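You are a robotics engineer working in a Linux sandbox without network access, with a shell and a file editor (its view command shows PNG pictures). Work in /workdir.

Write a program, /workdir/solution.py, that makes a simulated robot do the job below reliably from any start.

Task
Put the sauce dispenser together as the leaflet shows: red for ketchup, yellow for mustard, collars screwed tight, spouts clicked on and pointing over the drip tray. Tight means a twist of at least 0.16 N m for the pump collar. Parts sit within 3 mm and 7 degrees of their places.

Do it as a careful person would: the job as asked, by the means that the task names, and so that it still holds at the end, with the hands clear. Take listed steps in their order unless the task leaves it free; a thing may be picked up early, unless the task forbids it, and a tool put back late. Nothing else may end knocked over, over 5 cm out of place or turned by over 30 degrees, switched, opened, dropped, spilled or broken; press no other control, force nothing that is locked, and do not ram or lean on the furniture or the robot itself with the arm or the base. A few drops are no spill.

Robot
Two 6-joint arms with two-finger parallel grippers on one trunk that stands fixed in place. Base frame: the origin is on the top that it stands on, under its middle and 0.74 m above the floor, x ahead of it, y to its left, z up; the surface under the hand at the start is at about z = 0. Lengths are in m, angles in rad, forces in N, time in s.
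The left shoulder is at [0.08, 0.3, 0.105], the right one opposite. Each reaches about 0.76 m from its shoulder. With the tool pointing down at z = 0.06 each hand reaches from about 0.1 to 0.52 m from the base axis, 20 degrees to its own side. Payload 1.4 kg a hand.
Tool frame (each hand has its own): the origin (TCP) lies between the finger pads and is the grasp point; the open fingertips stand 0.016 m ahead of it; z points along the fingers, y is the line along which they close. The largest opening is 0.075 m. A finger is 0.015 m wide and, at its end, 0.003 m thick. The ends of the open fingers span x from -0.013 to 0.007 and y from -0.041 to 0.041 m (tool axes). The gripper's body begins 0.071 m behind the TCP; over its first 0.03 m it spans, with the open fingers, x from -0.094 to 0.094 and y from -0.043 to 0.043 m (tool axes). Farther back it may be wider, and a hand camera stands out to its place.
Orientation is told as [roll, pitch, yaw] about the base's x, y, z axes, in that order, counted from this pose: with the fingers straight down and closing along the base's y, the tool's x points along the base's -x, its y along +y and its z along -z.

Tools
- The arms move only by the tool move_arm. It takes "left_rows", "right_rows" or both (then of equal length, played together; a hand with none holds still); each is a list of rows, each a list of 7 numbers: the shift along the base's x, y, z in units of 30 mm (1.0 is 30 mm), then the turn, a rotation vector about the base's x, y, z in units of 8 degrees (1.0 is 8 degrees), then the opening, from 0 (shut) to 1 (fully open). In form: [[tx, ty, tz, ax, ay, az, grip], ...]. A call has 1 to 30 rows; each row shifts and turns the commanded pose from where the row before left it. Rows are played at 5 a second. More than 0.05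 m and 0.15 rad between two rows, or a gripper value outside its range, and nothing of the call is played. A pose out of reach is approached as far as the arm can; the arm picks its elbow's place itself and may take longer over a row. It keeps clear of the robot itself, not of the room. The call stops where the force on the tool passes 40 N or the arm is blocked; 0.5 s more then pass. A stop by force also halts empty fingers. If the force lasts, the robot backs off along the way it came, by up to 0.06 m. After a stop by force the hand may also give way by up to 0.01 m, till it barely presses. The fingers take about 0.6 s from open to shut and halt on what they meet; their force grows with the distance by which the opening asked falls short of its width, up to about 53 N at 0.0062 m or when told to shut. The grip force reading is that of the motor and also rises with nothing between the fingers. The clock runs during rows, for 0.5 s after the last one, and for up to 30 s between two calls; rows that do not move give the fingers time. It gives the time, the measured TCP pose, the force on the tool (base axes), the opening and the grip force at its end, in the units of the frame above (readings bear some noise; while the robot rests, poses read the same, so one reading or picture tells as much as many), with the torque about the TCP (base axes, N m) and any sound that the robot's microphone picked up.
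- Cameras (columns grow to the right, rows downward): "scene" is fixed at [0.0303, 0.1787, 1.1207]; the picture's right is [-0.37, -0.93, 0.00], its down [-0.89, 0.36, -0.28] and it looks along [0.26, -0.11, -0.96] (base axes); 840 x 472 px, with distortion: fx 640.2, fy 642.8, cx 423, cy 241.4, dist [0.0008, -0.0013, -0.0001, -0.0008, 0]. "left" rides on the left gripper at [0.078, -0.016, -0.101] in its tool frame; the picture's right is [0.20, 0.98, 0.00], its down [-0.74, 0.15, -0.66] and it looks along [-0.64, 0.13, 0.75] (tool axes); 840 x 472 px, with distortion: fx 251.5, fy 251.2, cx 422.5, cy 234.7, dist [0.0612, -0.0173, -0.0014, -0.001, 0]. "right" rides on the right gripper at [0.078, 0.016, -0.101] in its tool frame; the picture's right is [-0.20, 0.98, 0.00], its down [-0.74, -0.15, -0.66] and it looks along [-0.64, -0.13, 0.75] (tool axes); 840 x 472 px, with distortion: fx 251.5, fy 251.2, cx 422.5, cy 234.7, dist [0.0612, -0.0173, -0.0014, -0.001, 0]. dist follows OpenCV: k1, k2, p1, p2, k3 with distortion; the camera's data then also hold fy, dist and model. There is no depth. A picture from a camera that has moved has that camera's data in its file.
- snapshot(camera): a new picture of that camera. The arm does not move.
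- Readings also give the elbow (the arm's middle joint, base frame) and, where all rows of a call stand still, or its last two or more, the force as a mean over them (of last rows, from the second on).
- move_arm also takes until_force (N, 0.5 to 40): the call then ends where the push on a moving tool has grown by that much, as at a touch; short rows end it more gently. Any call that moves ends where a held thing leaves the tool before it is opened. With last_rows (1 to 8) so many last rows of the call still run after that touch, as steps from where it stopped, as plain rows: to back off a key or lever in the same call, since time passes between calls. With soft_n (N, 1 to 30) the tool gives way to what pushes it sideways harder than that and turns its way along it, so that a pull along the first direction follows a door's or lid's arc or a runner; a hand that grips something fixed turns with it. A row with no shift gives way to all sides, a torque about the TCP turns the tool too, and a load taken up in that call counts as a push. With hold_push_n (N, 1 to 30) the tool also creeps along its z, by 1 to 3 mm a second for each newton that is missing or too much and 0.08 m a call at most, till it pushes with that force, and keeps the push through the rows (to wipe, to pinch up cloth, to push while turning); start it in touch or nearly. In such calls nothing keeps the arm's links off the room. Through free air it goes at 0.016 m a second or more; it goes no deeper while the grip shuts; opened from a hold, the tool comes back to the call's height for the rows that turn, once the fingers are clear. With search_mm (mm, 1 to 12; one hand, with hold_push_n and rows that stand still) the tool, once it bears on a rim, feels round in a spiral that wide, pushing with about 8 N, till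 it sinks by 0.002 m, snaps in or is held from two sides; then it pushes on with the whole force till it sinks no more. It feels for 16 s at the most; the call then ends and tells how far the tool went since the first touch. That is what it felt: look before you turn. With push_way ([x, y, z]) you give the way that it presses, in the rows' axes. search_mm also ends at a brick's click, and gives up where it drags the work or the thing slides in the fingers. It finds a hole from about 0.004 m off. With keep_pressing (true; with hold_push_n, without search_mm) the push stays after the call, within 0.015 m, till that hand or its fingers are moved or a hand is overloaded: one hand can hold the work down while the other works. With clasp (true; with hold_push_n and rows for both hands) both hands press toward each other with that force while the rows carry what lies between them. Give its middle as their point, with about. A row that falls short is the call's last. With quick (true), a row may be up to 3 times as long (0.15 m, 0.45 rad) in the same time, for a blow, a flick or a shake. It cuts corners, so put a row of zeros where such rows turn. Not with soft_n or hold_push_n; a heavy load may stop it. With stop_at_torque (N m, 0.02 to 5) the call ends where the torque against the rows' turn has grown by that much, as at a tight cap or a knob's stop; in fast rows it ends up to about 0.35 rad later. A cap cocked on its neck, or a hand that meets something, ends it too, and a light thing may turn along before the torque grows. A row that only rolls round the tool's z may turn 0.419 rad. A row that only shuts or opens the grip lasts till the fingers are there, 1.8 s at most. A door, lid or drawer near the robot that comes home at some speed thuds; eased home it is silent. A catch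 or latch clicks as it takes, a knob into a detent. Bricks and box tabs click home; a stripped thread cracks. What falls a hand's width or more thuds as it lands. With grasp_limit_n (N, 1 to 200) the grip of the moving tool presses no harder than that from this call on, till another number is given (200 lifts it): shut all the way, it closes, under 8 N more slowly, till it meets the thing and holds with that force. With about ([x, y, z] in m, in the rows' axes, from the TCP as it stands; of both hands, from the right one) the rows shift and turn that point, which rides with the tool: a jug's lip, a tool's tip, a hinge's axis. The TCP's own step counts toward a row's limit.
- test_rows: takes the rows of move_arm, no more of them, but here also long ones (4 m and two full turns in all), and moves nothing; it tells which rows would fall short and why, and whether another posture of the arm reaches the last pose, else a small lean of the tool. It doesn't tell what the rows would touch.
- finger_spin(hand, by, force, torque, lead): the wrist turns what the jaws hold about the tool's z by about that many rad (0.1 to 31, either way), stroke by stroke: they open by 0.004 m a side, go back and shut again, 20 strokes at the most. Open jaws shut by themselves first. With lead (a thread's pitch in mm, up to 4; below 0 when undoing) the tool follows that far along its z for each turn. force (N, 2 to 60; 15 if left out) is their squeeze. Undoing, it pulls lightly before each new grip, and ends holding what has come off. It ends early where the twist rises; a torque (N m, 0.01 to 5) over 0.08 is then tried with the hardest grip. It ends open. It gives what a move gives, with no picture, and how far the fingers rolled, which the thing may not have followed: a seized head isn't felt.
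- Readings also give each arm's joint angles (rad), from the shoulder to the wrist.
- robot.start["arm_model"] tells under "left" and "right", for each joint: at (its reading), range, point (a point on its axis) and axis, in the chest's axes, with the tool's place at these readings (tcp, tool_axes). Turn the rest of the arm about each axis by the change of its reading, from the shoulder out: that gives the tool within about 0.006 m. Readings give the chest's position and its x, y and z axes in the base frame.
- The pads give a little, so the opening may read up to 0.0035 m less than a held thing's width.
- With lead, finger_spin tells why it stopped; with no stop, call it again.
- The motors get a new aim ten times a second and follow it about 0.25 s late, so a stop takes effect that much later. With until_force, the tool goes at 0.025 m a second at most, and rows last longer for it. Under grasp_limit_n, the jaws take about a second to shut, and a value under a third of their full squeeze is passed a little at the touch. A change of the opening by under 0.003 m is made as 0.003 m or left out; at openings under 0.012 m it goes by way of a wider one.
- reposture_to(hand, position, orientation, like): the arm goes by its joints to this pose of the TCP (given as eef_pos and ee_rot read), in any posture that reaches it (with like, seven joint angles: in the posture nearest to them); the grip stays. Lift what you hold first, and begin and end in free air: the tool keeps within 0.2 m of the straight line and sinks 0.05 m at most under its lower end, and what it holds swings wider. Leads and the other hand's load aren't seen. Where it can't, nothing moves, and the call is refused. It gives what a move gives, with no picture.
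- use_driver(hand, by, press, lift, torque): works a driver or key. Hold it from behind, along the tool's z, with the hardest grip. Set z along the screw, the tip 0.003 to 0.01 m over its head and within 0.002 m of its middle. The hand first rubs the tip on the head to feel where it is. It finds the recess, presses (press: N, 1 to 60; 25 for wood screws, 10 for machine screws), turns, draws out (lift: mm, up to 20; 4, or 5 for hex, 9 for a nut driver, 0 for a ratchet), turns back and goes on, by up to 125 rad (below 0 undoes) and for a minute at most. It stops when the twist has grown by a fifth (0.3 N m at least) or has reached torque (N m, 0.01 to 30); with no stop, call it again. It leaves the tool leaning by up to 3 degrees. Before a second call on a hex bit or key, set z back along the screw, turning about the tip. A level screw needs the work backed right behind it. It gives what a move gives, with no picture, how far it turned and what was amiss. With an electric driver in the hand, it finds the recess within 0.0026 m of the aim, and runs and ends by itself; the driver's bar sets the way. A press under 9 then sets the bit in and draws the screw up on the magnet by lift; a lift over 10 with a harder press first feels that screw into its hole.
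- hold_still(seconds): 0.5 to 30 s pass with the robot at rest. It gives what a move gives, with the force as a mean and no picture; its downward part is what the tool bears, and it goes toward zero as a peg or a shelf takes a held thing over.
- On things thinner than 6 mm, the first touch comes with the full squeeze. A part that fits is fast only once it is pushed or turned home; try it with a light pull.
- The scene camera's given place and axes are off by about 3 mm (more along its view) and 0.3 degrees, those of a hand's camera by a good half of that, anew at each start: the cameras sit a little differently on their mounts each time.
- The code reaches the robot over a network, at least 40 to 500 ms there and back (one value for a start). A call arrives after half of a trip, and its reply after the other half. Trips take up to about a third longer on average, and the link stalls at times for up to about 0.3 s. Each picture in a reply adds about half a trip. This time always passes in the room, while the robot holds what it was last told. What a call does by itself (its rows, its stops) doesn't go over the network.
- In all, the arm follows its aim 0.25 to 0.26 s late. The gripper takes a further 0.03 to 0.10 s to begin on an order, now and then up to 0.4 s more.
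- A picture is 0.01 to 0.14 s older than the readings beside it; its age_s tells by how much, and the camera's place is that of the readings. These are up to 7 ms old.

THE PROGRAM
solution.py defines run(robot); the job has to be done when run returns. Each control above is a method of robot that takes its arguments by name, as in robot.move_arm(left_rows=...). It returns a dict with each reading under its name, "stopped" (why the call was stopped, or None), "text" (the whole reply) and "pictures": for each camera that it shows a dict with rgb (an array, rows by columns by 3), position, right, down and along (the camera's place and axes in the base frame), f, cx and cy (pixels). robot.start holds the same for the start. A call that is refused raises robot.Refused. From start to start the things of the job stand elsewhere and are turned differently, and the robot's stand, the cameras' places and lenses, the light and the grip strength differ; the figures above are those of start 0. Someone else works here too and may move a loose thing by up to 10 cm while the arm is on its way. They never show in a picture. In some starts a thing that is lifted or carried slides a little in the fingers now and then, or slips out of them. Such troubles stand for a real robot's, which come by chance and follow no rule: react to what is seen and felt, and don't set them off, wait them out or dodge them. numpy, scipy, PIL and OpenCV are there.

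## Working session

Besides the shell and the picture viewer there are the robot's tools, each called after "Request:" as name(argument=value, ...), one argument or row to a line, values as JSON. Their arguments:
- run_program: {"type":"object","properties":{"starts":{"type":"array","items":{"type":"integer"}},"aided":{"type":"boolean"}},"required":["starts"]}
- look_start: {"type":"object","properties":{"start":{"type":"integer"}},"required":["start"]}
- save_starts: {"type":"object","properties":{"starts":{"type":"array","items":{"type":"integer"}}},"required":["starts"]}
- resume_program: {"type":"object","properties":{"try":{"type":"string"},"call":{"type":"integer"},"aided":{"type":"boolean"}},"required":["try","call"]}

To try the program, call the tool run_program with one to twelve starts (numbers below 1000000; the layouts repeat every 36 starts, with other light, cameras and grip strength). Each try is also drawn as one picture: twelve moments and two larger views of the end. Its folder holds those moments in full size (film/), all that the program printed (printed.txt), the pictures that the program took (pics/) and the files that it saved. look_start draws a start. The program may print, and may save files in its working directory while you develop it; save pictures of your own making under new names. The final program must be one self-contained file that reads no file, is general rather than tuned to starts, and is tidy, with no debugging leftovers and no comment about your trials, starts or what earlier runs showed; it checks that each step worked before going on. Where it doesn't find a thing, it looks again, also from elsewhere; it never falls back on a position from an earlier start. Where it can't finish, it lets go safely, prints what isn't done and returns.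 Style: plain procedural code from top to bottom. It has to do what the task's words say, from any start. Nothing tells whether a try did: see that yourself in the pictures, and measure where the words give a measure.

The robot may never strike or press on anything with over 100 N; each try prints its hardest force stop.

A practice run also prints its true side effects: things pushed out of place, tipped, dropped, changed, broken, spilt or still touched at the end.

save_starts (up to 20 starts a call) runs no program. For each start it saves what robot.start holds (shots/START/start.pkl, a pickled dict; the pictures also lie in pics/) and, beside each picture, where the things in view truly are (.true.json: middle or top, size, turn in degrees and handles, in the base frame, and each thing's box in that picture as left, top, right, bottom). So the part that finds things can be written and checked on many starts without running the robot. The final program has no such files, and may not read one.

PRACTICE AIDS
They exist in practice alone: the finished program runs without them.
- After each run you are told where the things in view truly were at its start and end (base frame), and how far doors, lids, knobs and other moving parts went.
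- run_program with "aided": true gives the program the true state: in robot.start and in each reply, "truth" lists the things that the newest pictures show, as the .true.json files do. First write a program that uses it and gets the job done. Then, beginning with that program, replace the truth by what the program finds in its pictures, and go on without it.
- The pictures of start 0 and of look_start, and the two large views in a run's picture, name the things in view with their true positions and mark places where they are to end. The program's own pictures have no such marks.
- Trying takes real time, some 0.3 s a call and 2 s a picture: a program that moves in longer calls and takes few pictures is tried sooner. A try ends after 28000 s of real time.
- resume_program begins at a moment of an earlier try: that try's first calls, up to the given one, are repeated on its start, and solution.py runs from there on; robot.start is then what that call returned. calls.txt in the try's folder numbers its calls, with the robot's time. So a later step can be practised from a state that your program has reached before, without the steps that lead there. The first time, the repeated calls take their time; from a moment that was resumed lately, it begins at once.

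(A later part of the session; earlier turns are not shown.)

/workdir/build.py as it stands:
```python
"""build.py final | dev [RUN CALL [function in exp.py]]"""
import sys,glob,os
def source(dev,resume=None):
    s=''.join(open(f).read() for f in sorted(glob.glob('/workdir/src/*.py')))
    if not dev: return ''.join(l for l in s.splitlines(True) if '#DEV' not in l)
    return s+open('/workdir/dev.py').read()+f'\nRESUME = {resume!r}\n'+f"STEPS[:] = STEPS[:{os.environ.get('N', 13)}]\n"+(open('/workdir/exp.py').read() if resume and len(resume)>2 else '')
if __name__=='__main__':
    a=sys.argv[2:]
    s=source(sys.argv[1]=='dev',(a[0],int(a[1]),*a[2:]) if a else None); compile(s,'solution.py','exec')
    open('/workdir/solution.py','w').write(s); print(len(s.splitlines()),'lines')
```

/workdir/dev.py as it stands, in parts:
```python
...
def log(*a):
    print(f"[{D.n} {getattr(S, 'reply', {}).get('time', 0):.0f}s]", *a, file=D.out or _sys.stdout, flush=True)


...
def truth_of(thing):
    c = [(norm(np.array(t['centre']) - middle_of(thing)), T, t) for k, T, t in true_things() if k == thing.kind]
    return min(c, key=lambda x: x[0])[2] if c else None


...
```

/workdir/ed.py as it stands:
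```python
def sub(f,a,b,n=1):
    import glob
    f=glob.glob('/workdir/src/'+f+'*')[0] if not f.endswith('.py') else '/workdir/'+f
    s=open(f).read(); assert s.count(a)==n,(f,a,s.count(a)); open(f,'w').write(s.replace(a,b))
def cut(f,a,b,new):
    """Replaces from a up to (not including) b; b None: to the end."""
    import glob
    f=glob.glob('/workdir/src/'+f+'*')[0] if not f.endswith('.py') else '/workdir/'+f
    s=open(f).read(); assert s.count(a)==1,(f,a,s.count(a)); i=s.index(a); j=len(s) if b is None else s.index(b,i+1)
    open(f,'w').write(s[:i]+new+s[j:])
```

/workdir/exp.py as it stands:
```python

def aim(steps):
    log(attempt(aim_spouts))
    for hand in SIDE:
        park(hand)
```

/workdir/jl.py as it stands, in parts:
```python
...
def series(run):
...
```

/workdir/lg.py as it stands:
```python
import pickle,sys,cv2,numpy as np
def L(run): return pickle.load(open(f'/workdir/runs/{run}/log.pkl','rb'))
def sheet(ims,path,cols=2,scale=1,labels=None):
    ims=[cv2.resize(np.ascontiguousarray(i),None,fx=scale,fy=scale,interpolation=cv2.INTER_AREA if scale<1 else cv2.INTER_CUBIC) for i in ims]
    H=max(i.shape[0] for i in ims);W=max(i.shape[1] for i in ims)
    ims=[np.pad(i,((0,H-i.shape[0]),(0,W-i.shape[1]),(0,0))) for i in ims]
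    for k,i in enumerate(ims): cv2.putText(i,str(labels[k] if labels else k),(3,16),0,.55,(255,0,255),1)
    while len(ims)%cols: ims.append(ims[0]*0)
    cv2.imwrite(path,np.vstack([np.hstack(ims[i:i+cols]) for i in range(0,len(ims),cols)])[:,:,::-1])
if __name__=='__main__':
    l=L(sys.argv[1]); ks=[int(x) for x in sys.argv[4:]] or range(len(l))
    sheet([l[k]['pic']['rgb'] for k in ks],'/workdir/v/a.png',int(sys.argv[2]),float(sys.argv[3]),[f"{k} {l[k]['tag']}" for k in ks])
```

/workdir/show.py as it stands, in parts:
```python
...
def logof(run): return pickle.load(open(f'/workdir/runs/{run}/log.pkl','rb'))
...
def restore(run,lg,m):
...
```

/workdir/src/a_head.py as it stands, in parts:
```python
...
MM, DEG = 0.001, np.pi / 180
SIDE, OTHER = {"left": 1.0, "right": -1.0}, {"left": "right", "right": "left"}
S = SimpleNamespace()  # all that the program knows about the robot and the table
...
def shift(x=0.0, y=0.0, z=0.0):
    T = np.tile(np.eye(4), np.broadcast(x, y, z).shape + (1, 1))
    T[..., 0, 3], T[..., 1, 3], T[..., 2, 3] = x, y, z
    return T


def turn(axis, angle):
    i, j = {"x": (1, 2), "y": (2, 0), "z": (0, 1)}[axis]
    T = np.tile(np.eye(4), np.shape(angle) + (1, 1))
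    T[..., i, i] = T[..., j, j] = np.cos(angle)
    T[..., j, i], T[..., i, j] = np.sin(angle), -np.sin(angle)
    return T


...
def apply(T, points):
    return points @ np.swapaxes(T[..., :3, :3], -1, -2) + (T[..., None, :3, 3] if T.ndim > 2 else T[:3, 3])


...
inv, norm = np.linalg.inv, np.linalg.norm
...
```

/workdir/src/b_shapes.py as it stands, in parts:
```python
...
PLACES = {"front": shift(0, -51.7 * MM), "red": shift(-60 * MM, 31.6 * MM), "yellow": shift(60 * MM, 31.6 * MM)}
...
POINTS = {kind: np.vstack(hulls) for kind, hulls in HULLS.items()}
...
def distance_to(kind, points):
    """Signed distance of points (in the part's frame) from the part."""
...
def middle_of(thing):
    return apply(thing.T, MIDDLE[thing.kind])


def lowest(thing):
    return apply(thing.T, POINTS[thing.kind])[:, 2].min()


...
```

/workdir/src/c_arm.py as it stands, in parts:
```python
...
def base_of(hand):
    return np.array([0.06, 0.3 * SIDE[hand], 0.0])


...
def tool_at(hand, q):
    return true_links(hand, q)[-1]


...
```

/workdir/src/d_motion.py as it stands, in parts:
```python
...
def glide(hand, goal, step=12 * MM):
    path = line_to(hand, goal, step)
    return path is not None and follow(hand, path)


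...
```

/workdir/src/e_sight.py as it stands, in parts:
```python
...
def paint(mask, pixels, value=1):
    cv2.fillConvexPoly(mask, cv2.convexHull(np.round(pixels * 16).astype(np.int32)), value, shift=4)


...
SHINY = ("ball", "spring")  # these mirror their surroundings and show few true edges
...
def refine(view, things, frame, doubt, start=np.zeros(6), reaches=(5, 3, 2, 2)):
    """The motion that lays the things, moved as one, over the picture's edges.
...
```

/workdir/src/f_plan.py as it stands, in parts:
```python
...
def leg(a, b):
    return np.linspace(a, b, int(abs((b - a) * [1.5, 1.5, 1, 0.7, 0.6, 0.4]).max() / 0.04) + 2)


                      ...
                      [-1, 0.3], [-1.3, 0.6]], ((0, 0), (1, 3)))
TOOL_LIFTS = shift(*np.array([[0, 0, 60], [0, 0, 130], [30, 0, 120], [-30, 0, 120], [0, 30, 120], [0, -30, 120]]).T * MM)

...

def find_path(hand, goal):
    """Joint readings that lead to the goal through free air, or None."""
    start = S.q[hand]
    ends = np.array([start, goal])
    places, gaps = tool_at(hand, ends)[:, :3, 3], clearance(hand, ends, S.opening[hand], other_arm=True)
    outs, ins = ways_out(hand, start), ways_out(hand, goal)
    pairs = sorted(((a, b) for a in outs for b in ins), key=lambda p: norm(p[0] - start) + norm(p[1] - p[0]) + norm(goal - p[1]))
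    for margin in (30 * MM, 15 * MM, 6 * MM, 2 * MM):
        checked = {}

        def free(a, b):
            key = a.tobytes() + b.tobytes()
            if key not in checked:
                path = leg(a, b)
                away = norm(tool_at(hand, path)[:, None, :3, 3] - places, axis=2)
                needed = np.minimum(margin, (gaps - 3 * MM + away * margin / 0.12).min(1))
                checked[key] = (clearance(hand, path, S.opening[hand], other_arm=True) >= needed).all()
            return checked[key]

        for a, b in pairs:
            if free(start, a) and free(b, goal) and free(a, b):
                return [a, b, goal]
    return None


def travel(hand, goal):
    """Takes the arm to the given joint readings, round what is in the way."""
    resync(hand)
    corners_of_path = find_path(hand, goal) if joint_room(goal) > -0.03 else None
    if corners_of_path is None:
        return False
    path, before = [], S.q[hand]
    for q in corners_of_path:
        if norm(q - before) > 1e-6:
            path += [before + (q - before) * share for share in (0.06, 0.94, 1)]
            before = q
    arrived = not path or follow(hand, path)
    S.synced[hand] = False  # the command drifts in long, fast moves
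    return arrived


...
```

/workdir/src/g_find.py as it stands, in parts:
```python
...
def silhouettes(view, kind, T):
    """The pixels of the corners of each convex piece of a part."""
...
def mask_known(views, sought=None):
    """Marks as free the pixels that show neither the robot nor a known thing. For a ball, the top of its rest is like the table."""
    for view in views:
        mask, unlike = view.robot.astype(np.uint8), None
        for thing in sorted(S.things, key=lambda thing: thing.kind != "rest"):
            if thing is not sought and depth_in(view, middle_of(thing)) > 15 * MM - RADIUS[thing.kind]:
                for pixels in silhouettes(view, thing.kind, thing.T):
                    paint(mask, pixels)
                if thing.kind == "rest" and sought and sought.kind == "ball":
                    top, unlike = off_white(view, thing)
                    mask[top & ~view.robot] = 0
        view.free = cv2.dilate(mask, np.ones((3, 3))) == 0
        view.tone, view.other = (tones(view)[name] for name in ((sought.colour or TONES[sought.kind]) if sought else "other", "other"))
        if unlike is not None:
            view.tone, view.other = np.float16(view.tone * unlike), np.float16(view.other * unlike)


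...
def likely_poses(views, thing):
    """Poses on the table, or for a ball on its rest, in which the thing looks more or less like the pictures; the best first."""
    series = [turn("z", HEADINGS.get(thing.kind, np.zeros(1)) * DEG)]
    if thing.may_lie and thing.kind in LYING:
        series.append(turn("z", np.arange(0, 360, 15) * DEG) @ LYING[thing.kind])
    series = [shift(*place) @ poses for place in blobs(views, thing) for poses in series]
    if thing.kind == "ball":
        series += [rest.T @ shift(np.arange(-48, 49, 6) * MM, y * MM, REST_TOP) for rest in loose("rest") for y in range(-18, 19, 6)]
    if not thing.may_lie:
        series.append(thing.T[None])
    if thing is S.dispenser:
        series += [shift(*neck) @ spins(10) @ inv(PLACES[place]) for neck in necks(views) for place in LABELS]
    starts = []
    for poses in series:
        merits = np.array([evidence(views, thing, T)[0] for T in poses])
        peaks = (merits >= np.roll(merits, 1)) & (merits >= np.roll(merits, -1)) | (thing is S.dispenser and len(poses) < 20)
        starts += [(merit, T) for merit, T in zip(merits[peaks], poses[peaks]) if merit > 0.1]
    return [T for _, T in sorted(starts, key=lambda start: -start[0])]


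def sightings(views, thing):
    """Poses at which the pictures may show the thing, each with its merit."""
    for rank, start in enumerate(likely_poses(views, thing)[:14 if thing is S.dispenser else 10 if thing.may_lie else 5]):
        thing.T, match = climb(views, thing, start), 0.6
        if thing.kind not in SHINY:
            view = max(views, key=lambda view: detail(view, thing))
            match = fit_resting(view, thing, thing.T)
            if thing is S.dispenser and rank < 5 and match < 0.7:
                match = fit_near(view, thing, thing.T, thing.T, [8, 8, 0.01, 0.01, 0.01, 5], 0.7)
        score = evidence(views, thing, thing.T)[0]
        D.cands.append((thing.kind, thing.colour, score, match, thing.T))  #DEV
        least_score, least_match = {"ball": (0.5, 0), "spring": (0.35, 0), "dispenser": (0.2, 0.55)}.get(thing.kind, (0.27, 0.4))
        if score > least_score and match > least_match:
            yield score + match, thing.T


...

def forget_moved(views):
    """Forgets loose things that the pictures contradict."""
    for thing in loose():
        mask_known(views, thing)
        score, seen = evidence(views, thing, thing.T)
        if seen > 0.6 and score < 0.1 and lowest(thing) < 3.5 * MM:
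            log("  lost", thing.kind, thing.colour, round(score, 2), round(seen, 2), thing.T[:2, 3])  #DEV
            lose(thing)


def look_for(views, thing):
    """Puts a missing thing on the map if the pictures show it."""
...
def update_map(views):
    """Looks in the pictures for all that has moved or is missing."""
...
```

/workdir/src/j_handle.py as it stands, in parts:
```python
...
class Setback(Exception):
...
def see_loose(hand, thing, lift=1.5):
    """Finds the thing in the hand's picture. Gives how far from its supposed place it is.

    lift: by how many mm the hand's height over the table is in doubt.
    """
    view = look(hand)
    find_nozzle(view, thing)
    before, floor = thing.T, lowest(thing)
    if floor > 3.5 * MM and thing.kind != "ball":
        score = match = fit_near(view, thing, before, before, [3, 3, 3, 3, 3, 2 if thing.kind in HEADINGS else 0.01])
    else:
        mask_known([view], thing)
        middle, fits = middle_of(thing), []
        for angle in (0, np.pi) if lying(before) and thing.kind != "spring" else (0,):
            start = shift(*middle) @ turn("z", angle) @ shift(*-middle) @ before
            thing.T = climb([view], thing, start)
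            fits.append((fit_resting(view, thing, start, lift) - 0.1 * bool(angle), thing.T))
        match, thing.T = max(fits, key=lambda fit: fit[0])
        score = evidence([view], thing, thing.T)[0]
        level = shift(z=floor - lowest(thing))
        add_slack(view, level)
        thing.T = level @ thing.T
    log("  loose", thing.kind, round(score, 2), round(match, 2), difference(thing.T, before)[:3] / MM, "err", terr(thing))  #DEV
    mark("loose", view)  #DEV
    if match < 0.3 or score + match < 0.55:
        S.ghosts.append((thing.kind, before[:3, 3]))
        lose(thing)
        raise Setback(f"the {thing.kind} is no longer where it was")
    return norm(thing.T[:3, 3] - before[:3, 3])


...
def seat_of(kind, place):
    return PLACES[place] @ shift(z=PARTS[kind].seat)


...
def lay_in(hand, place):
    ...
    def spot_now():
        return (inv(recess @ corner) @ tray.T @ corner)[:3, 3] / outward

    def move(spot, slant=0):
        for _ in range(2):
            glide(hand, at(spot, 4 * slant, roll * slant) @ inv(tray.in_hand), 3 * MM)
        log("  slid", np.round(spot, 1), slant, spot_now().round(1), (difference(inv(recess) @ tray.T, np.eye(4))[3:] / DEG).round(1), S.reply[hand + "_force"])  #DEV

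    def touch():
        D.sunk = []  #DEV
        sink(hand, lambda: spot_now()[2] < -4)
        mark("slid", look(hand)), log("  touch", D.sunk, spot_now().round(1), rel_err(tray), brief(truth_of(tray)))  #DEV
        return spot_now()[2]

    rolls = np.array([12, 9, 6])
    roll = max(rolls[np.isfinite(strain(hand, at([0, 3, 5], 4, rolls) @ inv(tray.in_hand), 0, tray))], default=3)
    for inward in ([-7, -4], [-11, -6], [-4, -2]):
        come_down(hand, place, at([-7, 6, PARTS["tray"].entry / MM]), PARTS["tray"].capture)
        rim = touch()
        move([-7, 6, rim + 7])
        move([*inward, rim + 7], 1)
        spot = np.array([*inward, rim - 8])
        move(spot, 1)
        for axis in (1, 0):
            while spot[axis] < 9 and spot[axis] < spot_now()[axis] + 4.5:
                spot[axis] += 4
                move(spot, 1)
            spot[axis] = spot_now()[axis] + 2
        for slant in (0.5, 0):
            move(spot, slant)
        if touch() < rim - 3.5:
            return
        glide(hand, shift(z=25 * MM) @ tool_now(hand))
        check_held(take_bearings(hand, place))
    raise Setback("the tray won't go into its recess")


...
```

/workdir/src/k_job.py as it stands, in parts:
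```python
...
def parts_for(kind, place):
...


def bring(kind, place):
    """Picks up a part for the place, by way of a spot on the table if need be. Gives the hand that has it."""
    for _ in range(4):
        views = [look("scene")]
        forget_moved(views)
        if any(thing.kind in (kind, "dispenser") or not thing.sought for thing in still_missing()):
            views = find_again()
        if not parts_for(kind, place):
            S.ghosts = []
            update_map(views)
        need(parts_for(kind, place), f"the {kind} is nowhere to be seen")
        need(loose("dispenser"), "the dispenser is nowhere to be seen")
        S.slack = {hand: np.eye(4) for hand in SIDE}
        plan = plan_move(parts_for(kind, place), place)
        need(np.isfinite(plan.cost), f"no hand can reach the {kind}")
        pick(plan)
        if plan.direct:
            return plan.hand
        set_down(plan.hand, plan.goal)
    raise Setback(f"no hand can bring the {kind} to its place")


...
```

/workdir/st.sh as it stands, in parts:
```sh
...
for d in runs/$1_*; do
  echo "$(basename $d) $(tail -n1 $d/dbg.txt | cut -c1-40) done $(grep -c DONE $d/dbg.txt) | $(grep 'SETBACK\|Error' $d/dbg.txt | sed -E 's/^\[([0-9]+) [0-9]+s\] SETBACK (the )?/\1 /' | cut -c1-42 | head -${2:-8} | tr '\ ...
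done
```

```bash
cd /workdir; cat > e.py <<'EOF'
from ed import *
sub('g', '''def forget_moved(views):''', '''def on_dispenser(thing):
    place = apply(inv(S.dispenser.T), middle_of(thing))
    return thing is not S.dispenser and (abs(place[:2]) < POINTS["dispenser"].max(0)[:2]).all()


def forget_moved(views):''')
sub('g', "score < 0.1 and lowest(thing) < 3.5 * MM:", "score < 0.1 and lowest(thing) < 3.5 * MM and not on_dispenser(thing):")
sub('j', '''    if floor > 3.5 * MM and thing.kind != "ball":''', '''    if on_dispenser(thing) and thing.kind != "ball":''')
sub('j', "    if match < 0.3 or score + match < 0.55:", "    if score + match < 0.45 or match < 0.3 and thing.kind not in SHINY:")
sub('g', '''                for pixels in silhouettes(view, thing.kind, thing.T):
                    paint(mask, pixels)
                if thing.kind == "rest"''', '''                for k, pixels in enumerate(silhouettes(view, thing.kind, thing.T)):
                    if not (k == 1 and thing is S.dispenser and sought and sought.kind == "tray" and sought.may_lie):
                        paint(mask, pixels)
                if thing.kind == "rest"''')
sub('g', '''For a ball, the top of its rest is like the table."""''', '''

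    For a ball, the top of its rest is like the table; for a tray that was lost, the dispenser's ledge is.
    """''')
sub('g', "known thing. \n", "known thing.\n")
sub('g', '''    if not thing.may_lie:
        series.append''', '''    if thing.kind == "tray" and thing.may_lie:
        series += [S.dispenser.T @ PLACES["front"] @ shift(z=z * MM)[None] for z in (4, 11)]
    if not thing.may_lie:
        series.append''')
sub('g', '''        if score > least_score and match > least_match:
''', '''        apart = all(distance_to(other.kind, apply(inv(other.T), middle_of(thing))) > 3 * MM for other in S.things)
        if score > least_score and match > least_match and (apart or thing is S.dispenser):
''')
sub('k', '''def bring(kind, place):''', '''def look_harder(views, kind, place):
    """Seeks a part in each picture by itself, as pictures that disagree blur a small thing; at last also where it was ruled out."""
    for S.ghosts in (S.ghosts, []):
        for some in (views, views[:2], *([view] for view in views)):
            for thing in [thing for thing in S.missing if thing.kind == kind and thing.colour in (None, place)][:1]:
                look_for(some, thing)
            if parts_for(kind, place):
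                return


def bring(kind, place):''')
sub('k', '''            S.ghosts = []
            update_map(views)
''', '''            look_harder(views, kind, place)
''')
# carrying low and slowly
sub('f', '''    pairs = sorted(((a, b) for a in outs for b in ins), key=lambda p: norm(p[0] - start) + norm(p[1] - p[0]) + norm(goal - p[1]))
''', '''    costs = norm(outs - start, axis=1)[:, None] + norm(outs[:, None] - ins, axis=2) + norm(ins - goal, axis=1)
    if S.held[hand]:
        costs += drop_risk(hand, outs)[:, None] + drop_risk(hand, ins)
    pairs = [(outs[k // len(ins)], ins[k % len(ins)]) for k in np.argsort(costs, axis=None)]
''')
sub('f', '''def find_path(hand, goal):''', '''def drop_risk(hand, q):
    """A part is best carried low, and well within reach."""
    place = tool_at(hand, q)[:, :3, 3] - base_of(hand)
    return 5 * place[:, 2] + 10 * np.maximum(norm(place[:, :2], axis=1) - 0.45, 0)


def find_path(hand, goal):''')
sub('f', '''TOOL_LIFTS = shift(*np.array([[0, 0, 60], [0, 0, 130], [30, 0, 120], [-30, 0, 120], [0, 30, 120], [0, -30, 120]]).T * MM)''',
'''TOOL_LIFTS = shift(*np.array([[0, 0, 30], [0, 0, 60], [0, 0, 95], [0, 0, 130], [-50, 0, 20], [-50, 0, 70],
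                              [30, 0, 120], [-30, 0, 120], [0, 30, 120], [0, -30, 120]]).T * MM)''')
sub('f', '''            path += [before + (q - before) * share for share in (0.06, 0.94, 1)]
''', '''            count = len(leg(before, q)) // 2 + 2 if S.held[hand] else 2
            path += [before + (q - before) * share for share in (*np.linspace(0.06, 0.94, count), 1)]
''')
sub('f', '''"""Takes the arm to the given joint readings, round what is in the way."""''', '''"""Takes the arm to the given joint readings, round what is in the way; gently if it carries something."""''')
EOF
python3 e.py; sed -n '/^def mask_known/,/^def likeness/p' src/g_find.py; python3 build.py dev; cat t2.py | head -50
```

```text
def mask_known(views, sought=None):
    """Marks as free the pixels that show neither the robot nor a known thing.

    For a ball, the top of its rest is like the table; for a tray that was lost, the dispenser's ledge is.
    """
    for view in views:
        mask, unlike = view.robot.astype(np.uint8), None
        for thing in sorted(S.things, key=lambda thing: thing.kind != "rest"):
            if thing is not sought and depth_in(view, middle_of(thing)) > 15 * MM - RADIUS[thing.kind]:
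                for k, pixels in enumerate(silhouettes(view, thing.kind, thing.T)):
                    if not (k == 1 and thing is S.dispenser and sought and sought.kind == "tray" and sought.may_lie):
                        paint(mask, pixels)
                if thing.kind == "rest" and sought and sought.kind == "ball":
                    top, unlike = off_white(view, thing)
                    mask[top & ~view.robot] = 0
        view.free = cv2.dilate(mask, np.ones((3, 3))) == 0
        view.tone, view.other = (tones(view)[name] for name in ((sought.colour or TONES[sought.kind]) if sought else "other", "other"))
        if unlike is not None:
            view.tone, view.other = np.float16(view.tone * unlike), np.float16(view.other * unlike)


def likeness(view, thing, T):
2494 lines
"""Plan feasibility for all layouts, from the true places."""
from t5 import *
import time
for s in [int(a) for a in sys.argv[1:]] or range(36):
    setup(s,'tray'); out=[]; t0=time.time()
    for kind in PARTS:
        for t,place in zip([t for t in S.things if t.kind==kind],['front'] if kind=='tray' else ['red','yellow']):
            p=plan_move([t],place)
            if p.cost>4 or not p.direct: out.append(f"{kind}@{t.T[0,3]:.2f},{t.T[1,3]:.2f} {p.cost:.1f} {'' if p.direct else 'via' if p.thing is t else 'clear '+p.thing.kind}")
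        S.things=[t for t in S.things if t.kind!=kind]
    print(s,round(time.time()-t0),*out,sep='; ',flush=True)
```

```bash
cd /workdir; N=1 python3 build.py dev
```

```text
2494 lines
```

Request:
run_program(
  starts=[7,18,20,24],
  aided=true,
)

```text
start 7: the program ran to its end; ended at 333 s after 208 calls; force stops 0; side effects: none; picture: runs/027_start7/film.png
truly, at the start (base frame, m): sauce dispenser middle [0.333, 0.298, 0.052], turned 9.0 degrees; drip tray middle [0.779, 0.31, 0.011], turned -37.0 degrees; pump barrel middle [0.614, 0.352, 0.049], turned -150.0 degrees; valve ball middle [0.272, -0.183, 0.01], turned -46.0 degrees; pump spring middle [0.46, 0.172, 0.02], turned -87.0 degrees; pump plunger middle [0.554, 0.076, 0.04], turned -136.0 degrees; pump barrel middle [0.232, -0.246, 0.049], turned -28.0 degrees; valve ball middle [0.438, -0.054, 0.01], turned -57.0 degrees; pump spring middle [0.267, 0.066, 0.02], turned -13.0 degrees; pump plunger middle [0.559, 0.191, 0.04], turned 92.0 degrees; pump collar middle [0.631, 0.502, 0.02], turned 103.0 degrees; pump spout middle [0.437, 0.512, 0.015], turned -148.0 degrees; pump collar middle [0.469, 0.017, 0.02], turned 129.0 degrees; pump spout middle [0.149, -0.038, 0.015], turned -39.0 degrees; ball rest middle [0.297, -0.099, 0.007], turned -135.0 degrees; yellow mustard refill middle [0.233, -0.516, 0.13], turned -130.0 degrees
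truly, at the end (base frame, m): sauce dispenser middle [0.333, 0.298, 0.052], turned 9.0 degrees; drip tray middle [0.339, 0.249, 0.018], turned 9.0 degrees; pump barrel middle [0.238, 0.122, 0.049], turned 174.0 degrees; valve ball middle [0.272, -0.183, 0.01], turned -46.0 degrees; pump spring middle [0.46, 0.172, 0.02], turned -87.0 degrees; pump plunger middle [0.554, 0.076, 0.04], turned -136.0 degrees; pump barrel middle [0.232, -0.246, 0.049], turned -28.0 degrees; valve ball middle [0.438, -0.054, 0.01], turned -57.0 degrees; pump spring middle [0.267, 0.066, 0.02], turned -13.0 degrees; pump plunger middle [0.559, 0.191, 0.04], turned 92.0 degrees; pump collar middle [0.631, 0.502, 0.02], turned 103.0 degrees; pump spout middle [0.437, 0.512, 0.015], turned -148.0 degrees; pump collar middle [0.469, 0.017, 0.02], turned 129.0 degrees; pump spout middle [0.149, -0.038, 0.015], turned -39.0 degrees; yellow mustard refill middle [0.233, -0.516, 0.13], turned -130.0 degrees; ball rest middle [0.297, -0.099, 0.007], turned -135.0 degrees
The dispenser is put together.

start 18: the program ran to its end; ended at 311 s after 173 calls; force stops 0; side effects: none; picture: runs/027_start18/film.png
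truly, at the start (base frame, m): sauce dispenser middle [0.369, 0.126, 0.052], turned -89.0 degrees; drip tray middle [0.497, 0.544, 0.011], turned 98.0 degrees; pump barrel middle [0.571, 0.216, 0.049], turned -44.0 degrees; valve ball middle [0.387, -0.06, 0.01], turned -150.0 degrees; pump spring middle [0.328, -0.037, 0.02], turned -28.0 degrees; pump plunger middle [0.388, -0.222, 0.04], turned 161.0 degrees; pump barrel middle [0.531, 0.063, 0.049], turned 60.0 degrees; valve ball middle [0.567, -0.139, 0.01], turned -17.0 degrees; pump spring middle [0.232, 0.106, 0.02], turned -91.0 degrees; pump plunger middle [0.393, 0.355, 0.04], turned -130.0 degrees; pump collar middle [0.281, 0.568, 0.02], turned 51.0 degrees; pump spout middle [0.242, 0.314, 0.015], turned 132.0 degrees; pump collar middle [0.484, -0.313, 0.02], turned -109.0 degrees; pump spout middle [0.274, -0.094, 0.015], turned -1.0 degrees; ball rest middle [0.48, -0.16, 0.007], turned -90.0 degrees; yellow mustard refill middle [0.73, -0.5, 0.13], turned -85.0 degrees
truly, at the end (base frame, m): sauce dispenser middle [0.369, 0.126, 0.052], turned -89.0 degrees; drip tray middle [0.318, 0.126, 0.015], turned -90.0 degrees; pump barrel middle [0.571, 0.216, 0.049], turned -44.0 degrees; valve ball middle [0.387, -0.06, 0.01], turned -150.0 degrees; pump spring middle [0.328, -0.037, 0.02], turned -28.0 degrees; pump plunger middle [0.388, -0.222, 0.04], turned 161.0 degrees; pump barrel middle [0.531, 0.063, 0.049], turned 60.0 degrees; valve ball middle [0.567, -0.139, 0.01], turned -17.0 degrees; pump spring middle [0.232, 0.106, 0.02], turned -91.0 degrees; pump plunger middle [0.393, 0.355, 0.04], turned -130.0 degrees; pump collar middle [0.281, 0.568, 0.02], turned 51.0 degrees; pump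 spout middle [0.242, 0.314, 0.015], turned 132.0 degrees; pump collar middle [0.484, -0.313, 0.02], turned -109.0 degrees; pump spout middle [0.274, -0.094, 0.015], turned -1.0 degrees
Setback: the tray slipped out of the fingers
The dispenser is put together.

start 20: the program ran to its end; ended at 251 s after 139 calls; force stops 0; side effects: none; picture: runs/027_start20/film.png
truly, at the start (base frame, m): sauce dispenser middle [0.375, 0.164, 0.052], turned -89.0 degrees; drip tray middle [0.206, 0.326, 0.011], turned -63.0 degrees; pump barrel middle [0.277, 0.545, 0.049], turned -167.0 degrees; valve ball middle [0.486, -0.112, 0.024], turned 86.0 degrees; pump spring middle [0.303, 0.349, 0.02], turned -92.0 degrees; pump plunger middle [0.552, -0.067, 0.04], turned 111.0 degrees; pump barrel middle [0.47, -0.244, 0.049], turned -100.0 degrees; valve ball middle [0.543, -0.257, 0.01], turned 0.0 degrees; pump spring middle [0.577, 0.104, 0.02], turned 88.0 degrees; pump plunger middle [0.506, 0.255, 0.04], turned 19.0 degrees; pump collar middle [0.53, 0.176, 0.02], turned -54.0 degrees; pump spout middle [0.206, 0.136, 0.015], turned -63.0 degrees; pump collar middle [0.284, -0.176, 0.02], turned 177.0 degrees; pump spout middle [0.217, -0.032, 0.015], turned -4.0 degrees; ball rest middle [0.453, -0.081, 0.007], turned -69.0 degrees; leaflet middle [0.721, 0.143, 0.133], turned -89.0 degrees
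truly, at the end (base frame, m): sauce dispenser middle [0.375, 0.164, 0.052], turned -90.0 degrees; drip tray middle [0.322, 0.165, 0.015], turned 91.0 degrees; pump barrel middle [0.277, 0.545, 0.049], turned -167.0 degrees; valve ball middle [0.486, -0.112, 0.024], turned 86.0 degrees; pump spring middle [0.303, 0.349, 0.02], turned -92.0 degrees; pump plunger middle [0.552, -0.067, 0.04], turned 111.0 degrees; pump barrel middle [0.47, -0.244, 0.049], turned -100.0 degrees; valve ball middle [0.543, -0.257, 0.01], turned 0.0 degrees; pump spring middle [0.577, 0.104, 0.02], turned 88.0 degrees; pump plunger middle [0.506, 0.255, 0.04], turned 19.0 degrees; pump collar middle [0.53, 0.176, 0.02], turned -54.0 degrees; pump spout middle [0.206, 0.136, 0.015], turned -63.0 degrees; pump collar middle [0.284, -0.176, 0.02], turned 177.0 degrees; pump spout middle [0.217, -0.032, 0.015], turned -4.0 degrees
The dispenser is put together.

start 24: the program ran to its end; ended at 258 s after 147 calls; force stops 0; side effects: none; picture: runs/027_start24/film.png
truly, at the start (base frame, m): sauce dispenser middle [0.289, 0.114, 0.052], turned -117.0 degrees; drip tray middle [0.525, 0.34, 0.011], turned -102.0 degrees; pump barrel middle [0.434, 0.304, 0.049], turned -69.0 degrees; valve ball middle [0.553, 0.128, 0.01], turned -35.0 degrees; pump spring middle [0.356, 0.568, 0.02], turned 94.0 degrees; pump plunger middle [0.385, -0.141, 0.04], turned 65.0 degrees; pump barrel middle [0.312, -0.087, 0.049], turned -150.0 degrees; valve ball middle [0.513, -0.07, 0.01], turned -97.0 degrees; pump spring middle [0.579, -0.018, 0.02], turned -149.0 degrees; pump plunger middle [0.334, 0.289, 0.04], turned -28.0 degrees; pump collar middle [0.424, 0.456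, 0.02], turned -155.0 degrees; pump spout middle [0.161, 0.36, 0.015], turned -82.0 degrees; pump collar middle [0.59, -0.178, 0.02], turned -67.0 degrees; pump spout middle [0.475, 0.073, 0.015], turned 163.0 degrees; ball rest middle [0.48, -0.16, 0.007], turned -90.0 degrees; leaflet middle [0.713, 0.171, 0.133], turned -91.0 degrees
truly, at the end (base frame, m): sauce dispenser middle [0.289, 0.114, 0.052], turned -118.0 degrees; drip tray middle [0.243, 0.136, 0.015], turned -117.0 degrees; pump barrel middle [0.434, 0.304, 0.049], turned -69.0 degrees; valve ball middle [0.553, 0.128, 0.01], turned -35.0 degrees; pump spring middle [0.356, 0.568, 0.02], turned 94.0 degrees; pump plunger middle [0.385, -0.141, 0.04], turned 65.0 degrees; pump barrel middle [0.312, -0.087, 0.049], turned -150.0 degrees; valve ball middle [0.513, -0.07, 0.01], turned -97.0 degrees; pump spring middle [0.579, -0.018, 0.02], turned -149.0 degrees; pump plunger middle [0.334, 0.289, 0.04], turned -28.0 degrees; pump collar middle [0.424, 0.456, 0.02], turned -155.0 degrees; pump spout middle [0.161, 0.36, 0.015], turned -82.0 degrees; pump collar middle [0.59, -0.178, 0.02], turned -67.0 degrees; pump spout middle [0.475, 0.073, 0.015], turned 163.0 degrees
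The dispenser is put together.
```

```bash
cd /workdir; for s in 7 18 20; do echo == $s; grep "slid \|touch \|lined\|PICK\|seated\|SETB" runs/027_start$s/dbg.txt | sed -E 's/array//g; s/ +/ /g' | cut -c1-190; done
```

```text
== 7
[74 138s] PICK barrel left 8.73 tilt 33 33 at [0.615 0.354] to [0.24 0.12 0. ] 
[106 198s] PICK tray left 11.34 tilt 54 54 at [0.775 0.311] to [0.28 0.48 0. ] 
[146 251s] PICK tray left 1.72 tilt 6 6 at [0.279 0.479] to [0.342 0.249 0.005] 
[170 282s] lined 1 4 0.8 bear 0.76 [ 0.96 -2.263 -0.691 -0.183 -0.059 0.143] held 0.74 0.82 [ 0.025 0.098 -0.381 0.68 0.314 0.096] rel (([0.4, 0. , 0.6]), 1)
[176 287s] touch [40.5, 38.8, 38.3, 36.8] [-6.7 5.1 12.2] (([-0.1, -0.4, -0.2]), 0) ('drip tray', [0.349, 0.243, 0.022], 9.0, 0, [0.011, 0.033])
[178 290s] slid [-7. 6. 19.2] 0 [-6.8 5.5 19. ] [-0.1 0.3 -0.2] [-0.1, 0.0, -0.8]
[180 295s] slid [-7. -4. 19.2] 1 [-5.9 -4.3 18.5] [11.8 -3.7 0.2] [0.0, -0.5, -0.8]
[182 298s] slid [-7. -4. 4.2] 1 [-5.2 -5. 5.3] [11.8 -3.7 0.3] [0.0, 0.1, 0.6]
[184 301s] slid [-7. 0. 4.2] 1 [-5.2 -4.3 5.4] [12.2 -3.5 0.1] [0.5, 0.8, 1.1]
[186 304s] slid [-7. 4. 4.2] 1 [-5. -2.9 5.4] [12.9 -3.5 -0.4] [1.3, 1.2, 0.2]
[188 307s] slid [-3. -0.9 4.2] 1 [-4.5 -3.1 5.3] [12.3 -4.3 -0.1] [0.8, 0.6, 1.6]
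[190 309s] slid [ 1. -0.9 4.2] 1 [-2.1 -3. 5.2] [12.1 -4.5 -0. ] [2.0, -0.5, 2.4]
[192 312s] slid [ 5. -0.9 4.2] 1 [ 1.8 -2.6 5.3] [12.1 -4.6 -0. ] [0.7, 1.0, 1.2]
[194 315s] slid [ 9. -0.9 4.2] 1 [ 3. -2.6 5.4] [12. -5. 0.] [1.6, 0.7, 2.6]
[196 319s] slid [ 5. -0.9 4.2] 0.5 [ 2.7 -3.2 6.2] [ 6.6 -3.1 -0.1] [0.2, -1.2, 1.9]
[198 323s] slid [ 5. -0.9 4.2] 0 [ 2.5 -3.3 8.8] [ 0.6 -1.1 -0.1] [0.3, -0.6, 5.6]
[202 326s] touch [36.7, 35.8] [ 2.2 -3.2 8.3] (([ 0.2, -0.7, -0.4]), 3) ('drip tray', [0.338, 0.25, 0.023], 9.0, 3, [0.009, 0.036])
[205 329s] seated 0.58 [ 0.121 -0.081 0.424 0.125 -0.16 -1.195] bear 0.76 [ 0.892 -1.927 -0.743 -0.111 -0.011 0.07 ] ('drip tray', [0.339, 0.249, 0.018], 9.0, 9, [0.004, 0.033])
== 18
[71 140s] PICK tray left 2.54 tilt 9 9 at [0.494 0.547] to [0.315 0.126 0.005] 
[86 177s] SETBACK the tray slipped out of the fingers
[107 207s] PICK tray left 3.12 tilt 30 30 at [0.489 0.553] to [0.315 0.126 0.005] 
[135 252s] lined 2 7 1.1 bear 0.73 [-0.709 -4.282 0.148 -0.375 0.381 -0.524] held 0.72 0.74 [-0.171 0.145 0.238 -0.023 -0.062 0.169] rel (([ 0.1, 0.5, -1.3]), 2)
[140 256s] touch [40.0, 39.5, 39.0] [-6.8 5.8 10.2] (([-0.5, 0.7, -0.8]), 3) ('drip tray', [0.312, 0.117, 0.022], -90.0, 3, [0.009, 0.035])
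[142 260s] slid [-7. 6. 17.2] 0 [-6.5 7. 15.6] [-0.2 0.1 -0.1] [1.4, -0.1, -0.3]
[144 264s] slid [-7. -4. 17.2] 1 [-6.9 -3.7 17.1] [11.7 -4. 0.4] [2.1, -0.5, 0.0]
[146 268s] slid [-7. -4. 2.2] 1 [-5.2 -0.6 2.8] [11.2 -3.7 0.7] [-0.5, -0.3, 2.6]
[148 271s] slid [-7. 0. 2.2] 1 [-6.2 -0.3 2.9] [11.9 -4.1 0.4] [-0.5, 0.5, -0.1]
[150 274s] slid [-7. 4. 2.2] 1 [-6. 2.2 2.8] [12.3 -4. 0.4] [1.4, -0.4, -0.5]
[152 276s] slid [-7. 8. 2.2] 1 [-6.1 2.9 4.6] [13.1 -3.8 0.4] [0.0, 0.7, -0.3]
[154 279s] slid [-3. 4.9 2.2] 1 [-2.5 1.9 2.8] [12.7 -3.7 0.7] [0.2, -0.7, 0.6]
[156 282s] slid [1. 4.9 2.2] 1 [1.1 2.3 3.2] [12.6 -3.8 0.6] [0.9, -0.6, -0.3]
[158 285s] slid [5. 4.9 2.2] 1 [1.5 1.7 3.2] [12.7 -4.7 0.2] [0.0, -0.9, -0.8]
[160 288s] slid [9. 4.9 2.2] 1 [2. 1.4 3.8] [12.7 -5.6 -0.2] [-2.1, -1.9, 0.1]
[162 293s] slid [4. 4.9 2.2] 0.5 [1. 1.3 2.9] [ 6.7 -2.8 -0.2] [0.3, -1.4, -0.4]
[164 297s] slid [4. 4.9 2.2] 0 [1.6 0.1 2.9] [ 0.8 -0.4 0. ] [0.7, -0.4, 0.0]
[169 301s] touch [31.8, 31.7, 31.1] [ 0.7 -0.6 1.3] (([-0.5, -0.5, -0.6]), 0) ('drip tray', [0.318, 0.126, 0.015], -90.0, 0, [0.004, 0.026])
[172 304s] seated 0.78 [ 0.139 0.183 -0.983 0.193 -0.081 -0.399] bear 0.76 [-1.35 -3.426 -0.051 -0.456 0.139 -0.268] ('drip tray', [0.318, 0.126, 0.015], -90.0, 0, [0.004, 0.026])
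== 20
[71 138s] PICK tray left 2.05 tilt 3 3 at [0.204 0.326] to [0.323 0.164 0.005] 
[101 194s] lined 2 6 0.9 bear 0.71 [-0.633 -3.519 -0.398 -0.487 0.154 -0.138] held 0.78 0.86 [ 0.071 -0.041 0.718 0.194 0.741 0.093] rel (([-1.2, -0.6, 1. ]), 1)
[107 200s] touch [40.1, 38.6, 38.5, 38.0] [-5.5 7. 13. ] (([-1.4, -0.1, 0.8]), 1) ('drip tray', [0.318, 0.158, 0.023], 90.0, 1, [0.01, 0.035])
[109 203s] slid [-7. 6. 20.] 0 [-7.1 6. 20.2] [ 0. -0.1 -0. ] [-0.9, -0.4, -0.7]
[111 208s] slid [-7. -4. 20.] 1 [-7.4 -3. 19.4] [11.5 -4.2 0.4] [1.2, -0.2, -0.2]
[113 211s] slid [-7. -4. 5.] 1 [-5.7 -1.3 7. ] [11.4 -3.7 0.4] [0.9, -0.9, 2.2]
[115 214s] slid [-7. 0. 5.] 1 [-5.9 -1.2 6.9] [12.2 -3.8 0.1] [1.5, -1.1, 1.5]
[117 217s] slid [-7. 4. 5.] 1 [-6.5 1.1 6.8] [12.5 -3.9 -0.3] [-0.4, 0.9, 0.1]
[119 220s] slid [-7. 8. 5.] 1 [-8.2 2.1 5.3] [12.6 -4.1 -0.2] [3.1, 0.7, -0.8]
[121 223s] slid [-3. 4.1 5. ] 1 [-4.2 1.5 6.2] [12.7 -3.9 0.2] [1.4, -1.3, 0.1]
[123 225s] slid [1. 4.1 5. ] 1 [-0.8 1.6 6.1] [12.6 -4.1 0.1] [0.3, -1.0, -0.5]
[125 228s] slid [5. 4.1 5. ] 1 [0.5 1.5 5.7] [12.4 -5.1 0. ] [-0.7, -1.1, -0.5]
[127 232s] slid [2.5 4.1 5. ] 0.5 [-0.3 1.5 3.9] [ 6.5 -2.3 -0.2] [-0.4, -0.7, -0.9]
[129 236s] slid [2.5 4.1 5. ] 0 [-0.3 2.1 7.4] [ 0.8 -0.6 0.2] [-0.7, 0.0, 1.9]
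[135 241s] touch [34.0, 32.0, 31.8, 30.5] [0.6 2.7 4.2] (([-1.1, -0.7, 2.1]), 0) ('drip tray', [0.322, 0.165, 0.015], 91.0, 0, [0.004, 0.026])
[138 245s] seated 0.89 [-1.752 0.227 -0.8 -0.502 -0.245 0.427] bear 0.75 [-0.458 -4.397 -1.264 -0.491 -0.218 -0.454] ('drip tray', [0.322, 0.165, 0.015], 91.0, 0, [0.004, 0.026])
```

```bash
cd /workdir; cat show.py cp.py | cut -c1-200
```

```text
"""show.py RUN [-s scale] [-c cols] [-z x0,y0,x1,y1] [-r] idx...   (no idx: list)"""
import sys,pickle,glob,argparse
import build
from lg import sheet
exec(compile(build.source(True),'sol','exec'))
def logof(run): return pickle.load(open(f'/workdir/runs/{run}/log.pkl','rb'))
import functools,os
@functools.lru_cache(None)
def files_of(run):
    fs=sorted((f for f in glob.glob(f'/workdir/runs/{run}/pics/*.png') if int(os.path.basename(f).split('_')[0])>0),key=lambda f:int(os.path.basename(f).split('_')[0]))
    ns=[p['rgb'] for c in logof(run)['calls'][1:] if isinstance(c[2],dict) for p in (c[2].get('pictures') or {}).values()]
    return dict(zip(ns[::-1],fs[::-1]))
def rgb_of(run,n,cam): return cv2.imread(files_of(run)[n] if n else f'/workdir/runs/{run}/pics/000_{cam}.png')[:,:,::-1].copy()
class RS:
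    def __init__(s,start): s.start=start
def restore(run,lg,m):
    begin(RS(lg.get('first') or lg['calls'][0][2]))
    S.missing=[]; D.truth=m['truth']
    S.things,S.q,S.opening,S.calibration=m['things'],dict(m['q']),m['opening'],m['calibration']
    vars(S).update(m.get('extra',{}))
    S.dispenser=next((t for t in S.things if t.kind=='dispenser'),None)
    rgb=rgb_of(run,m['n'],m['camera'])
    v=SimpleNamespace(camera=m['camera'],T=m['T'],f=m['f'],centre=m['centre'],dist=m['dist'],rgb=rgb,tones=None,n=m['n'],image=cv2.GaussianBlur(rgb.astype(np.float32),(0,0),.6))
    v.q=S.q.get(m['camera']); v.robot=np.unpackbits(m['robot']).reshape(rgb.shape[:2])>0 if 'robot' in m else robot_mask(v)
    return v
def overlay(v,sc=1,robot=True,dots=True,gain=1.0):
    im=cv2.resize(np.clip(v.rgb*gain,0,255).astype(np.uint8),None,fx=sc,fy=sc,interpolation=cv2.INTER_CUBIC)
    if robot:
        cs,_=cv2.findContours(cv2.resize(v.robot.astype(np.uint8),None,fx=sc,fy=sc,interpolation=0),cv2.RETR_LIST,cv2.CHAIN_APPROX_NONE); cv2.drawContours(im,cs,-1,(255,0,255),1)
    for t in S.things if dots else []:
        e=edge_terms(v,t,t.T[:3,3],2)
        if e:
            for u in e.pixels: cv2.circle(im,tuple(np.round((u+.5)*sc-.5).astype(int)),0 if sc<2.5 else 1,(0,255,0) if t.state!='held' else (0,255,255),-1)
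    return im
def crop(run,n,kind,size=520,gain=1.3,dots=True,k=1.1,v=None,t=None):
    if v is None:
        lg=logof(run); m=[m for m in lg['views'] if m['n']==n][-1]; v=restore(run,lg,m)
    if t is None: t=min((t for t in S.things if t.kind==kind),key=lambda t:norm(middle_of(t)-apply(v.T,np.array([0,0,.13]))))
    p=middle_of(t); d=(p-v.T[:3,3])@v.T[:3,2]; u=project(v,p); sc=size/2/(RADIUS[t.kind]/d*v.f[0]*k)
    im=cv2.warpAffine(np.clip(v.rgb*float(gain),0,255).astype(np.uint8),np.array([[sc,0,size/2-sc*u[0]],[0,sc,size/2-sc*u[1]]]),(size,size),flags=cv2.INTER_CUBIC)
    for t in S.things if dots else []:
        e=edge_terms(v,t,t.T[:3,3],2)
        for w in e.pixels if e else []: cv2.circle(im,tuple(np.round((w-u)*sc+size/2).astype(int)),1,(0,255,0),-1)
    return im
if __name__=='__main__':
    ap=argparse.ArgumentParser();ap.add_argument('run');ap.add_argument('idx',nargs='*',type=int);ap.add_argument('-s',type=float,default=1);ap.add_argument('-c',type=int,default=2)
    ap.add_argument('-z');ap.add_argument('-r',action='store_true');ap.add_argument('-p',action='store_true');ap.add_argument('-g',type=float,default=1.0);a=ap.parse_args()
    lg=logof(a.run)
    if not a.idx: print(' '.join(f"{m['n']}:{m['tag']}" for m in lg['views'])); sys.exit()
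    ims=[];labels=[]
    for n in a.idx:
        m=[m for m in lg['views'] if m['n']==n][-1]
        im=overlay(restore(a.run,lg,m),a.s,a.r,not a.p,a.g)
        if a.z: x0,y0,x1,y1=[int(int(x)*a.s) for x in a.z.split(',')]; im=im[y0:y1,x0:x1]
        ims.append(im);labels.append(f"{n} {m['tag']}")
    sheet(ims,'/workdir/v/a.png',a.c,1,labels)
from show import *
def at(run,n=None,upto=None):
    """State at checkpoint n (last if None), with readings of call upto."""
    lg=logof(run); pts=lg['points']; p=pts[-1] if n is None else [p for p in pts if p[0]==n][0]
    vars(S).update(p[2]); set_room(np.unpackbits(p[2]['room']).reshape(MAP_SIZE)>0)
    calls=[c for c in lg['calls'] if isinstance(c[2],dict)]
    n0=first_n(run); take_readings([c for c in calls[:(upto or p[0])-n0+1] if 'left_ee_rot' in c[2]][-1][2]); S.robot=None
    return lg,p[1]
def first_n(run):
    lg=logof(run); calls=[c for c in lg['calls'] if isinstance(c[2],dict)]
    for i,c in enumerate(calls):
        if c[0]=='snapshot': return list(c[2]['pictures'].values())[0]['rgb']-i
def roomimg(sc=4):
    h=(S.room==0).sum(2); im=cv2.applyColorMap((h*7).astype(np.uint8),cv2.COLORMAP_JET)[:,:,::-1].copy(); im[h==0]=255
    im=cv2.resize(im[::-1,::-1],None,fx=sc,fy=sc,interpolation=0)
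    px=lambda p:(int((0.9-p[1])/CELL*sc-sc/2),int((1.0-p[0])/CELL*sc-sc/2))
    for t in S.things:
        cv2.polylines(im,[cv2.convexHull(np.array([px(p) for p in apply(t.T,POINTS[t.kind])]))],True,(0,0,0),1)
    for hd in SIDE:
        c,r=arm_balls(hd,S.q[hd],hand_balls(hd,S.opening[hd]))
        for a,b in zip(c,r): cv2.circle(im,px(a),int(b/CELL*sc),(255,0,255),1)
    return im
def trace(run,hand,a,b):
    lg=logof(run); calls=[c for c in lg['calls'] if isinstance(c[2],dict)]; n0=first_n(run); q0=None
    for n in range(a,b+1):
        c=calls[n-n0]
        if hand+'_ee_rot' not in c[2]: print(n,c[0]); continue
        q=solve_joints(hand,read_pose(c[2],hand))
        print(n,c[0][:4],((q-q0)*1e3).round(0) if q0 is not None else q,np.round(np.multiply(c[2][hand+'_eef_pos'],1e3),1),c[2][hand+'_force'],c[2][hand+'_torque'],c[2]['stopped'] or ''); q0=q
```

```bash
cd /workdir; cat > t.py <<'EOF'
from show import *
for run in sorted(os.listdir('runs')):
    if run[:3] not in ('022','023','024','026','027') or not os.path.exists(f'runs/{run}/log.pkl'): continue
    lg=logof(run)
    for m in [m for m in lg['views'] if m['tag']=='seated'][:1]:
        try: v=restore(run,lg,m)
        except Exception as e: continue
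        tray=[t for t in S.things if t.kind=='tray']
        if not tray or tray[0].state=='fitted': continue
        tray=tray[0]; S.held=dict.fromkeys(SIDE)
        seat=S.dispenser.T@seat_of('tray','front'); out=[]
        for H in [np.eye(4)]+[shift(0,s*3*MM,3.5*MM)@turn('x',s*8.7*DEG) for s in (1,-1)]+[shift(s*4*MM,0,3.5*MM)@turn('y',-s*2.15*DEG) for s in (1,-1)]:
            tray.T=seat@H
            mo,ma=refine(v,[tray],tray.T,[2,2,0.5,0.3,0.3,1.5],reaches=(7,4,2,2)); out.append(ma)
        t=truth_of(tray)
        print(run,np.round(out,2),t['foot_top_z'],t['tilt'])
EOF
python3 t.py
```

```text
022_start1 [0.78 0.37 0.63 0.72 0.77] [0.004, 0.026] 0
022_start10 [0.7  0.74 0.84 0.8  0.85] [0.004, 0.033] 9
022_start21 [0.85 0.75 0.77 0.67 0.74] [0.004, 0.026] 0
022_start5 [0.89 0.6  0.58 0.69 0.63] [0.004, 0.026] 0
022_start6 [0.69 0.74 0.74 0.87 0.86] [0.004, 0.026] 0
022_start8 [0.89 0.66 0.68 0.68 0.7 ] [0.004, 0.026] 0
022_start9 [0.76 0.57 0.65 0.61 0.66] [0.004, 0.026] 0
023_start10 [0.83 0.68 0.65 0.58 0.65] [0.004, 0.026] 0
023_start17 [0.9  0.49 0.54 0.78 0.8 ] [0.004, 0.026] 0
023_start2 [0.81 0.64 0.61 0.6  0.7 ] [0.004, 0.026] 0
023_start25 [0.86 0.44 0.36 0.49 0.66] [0.004, 0.026] 0
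023_start5 [0.9  0.55 0.58 0.72 0.68] [0.004, 0.026] 0
023_start7 [0.57 0.38 0.7  0.52 0.64] [0.004, 0.026] 0
023_start9 [0.84 0.4  0.63 0.71 0.77] [0.004, 0.026] 0
024_start11 [0.73 0.64 0.84 0.68 0.71] [0.004, 0.026] 0
024_start12 [0.68 0.69 0.73 0.66 0.55] [0.004, 0.026] 0
024_start13 [0.8  0.73 0.69 0.66 0.73] [0.004, 0.026] 0
024_start14 [0.88 0.58 0.51 0.71 0.65] [0.004, 0.026] 0
024_start15 [0.78 0.42 0.74 0.52 0.54] [0.004, 0.026] 0
024_start2 [0.75 0.74 0.57 0.88 0.79] [0.004, 0.026] 0
024_start7 [0.7  0.52 0.42 0.57 0.41] [0.004, 0.026] 0
026_start16 [0.81 0.65 0.61 0.76 0.71] [0.004, 0.026] 0
026_start18 [0.83 0.44 0.69 0.7  0.59] [0.004, 0.026] 0
026_start19 [0.88 0.51 0.69 0.58 0.64] [0.004, 0.026] 0
026_start20 [0.76 0.79 0.87 0.72 0.59] [0.004, 0.026] 0
026_start22 [0.91 0.39 0.73 0.7  0.55] [0.004, 0.026] 0
026_start23 [0.85 0.8  0.75 0.75 0.62] [0.004, 0.026] 0
026_start3 [0.72 0.66 0.66 0.7  0.73] [0.004, 0.026] 0
026_start7 [0.52 0.51 0.5  0.7  0.41] [0.004, 0.033] 2
027_start18 [0.73 0.47 0.63 0.48 0.59] [0.004, 0.026] 0
027_start20 [0.82 0.85 0.48 0.52 0.49] [0.004, 0.026] 0
027_start24 [0.87 0.63 0.81 0.84 0.69] [0.004, 0.026] 0
027_start7 [0.72 0.81 0.61 0.6  0.75] [0.004, 0.033] 9
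```

```bash
cd /workdir; cat > e.py <<'EOF'
from ed import *
cut('j', "        move([-7, 6, rim + 7])\n", "        glide(hand, shift(z=25 * MM)", '''        move([-7, 6, rim + 7])
        move([*inward, rim + 7], 1)
        move([*inward, rim - 8], 1)
        floor = spot_now()[2]
        for spot, slant in (([inward[0], 9, floor + 0.5], 1), ([9, 9, floor + 0.5], 1), ([8, 10, floor], 0.5), ([7, 9, floor - 1], 0)):
            move(spot, slant)
        if touch() < min(rim - 4, floor + 1.5):
            return
''')
EOF
python3 e.py; python3 build.py dev
```

```text
2489 lines
```

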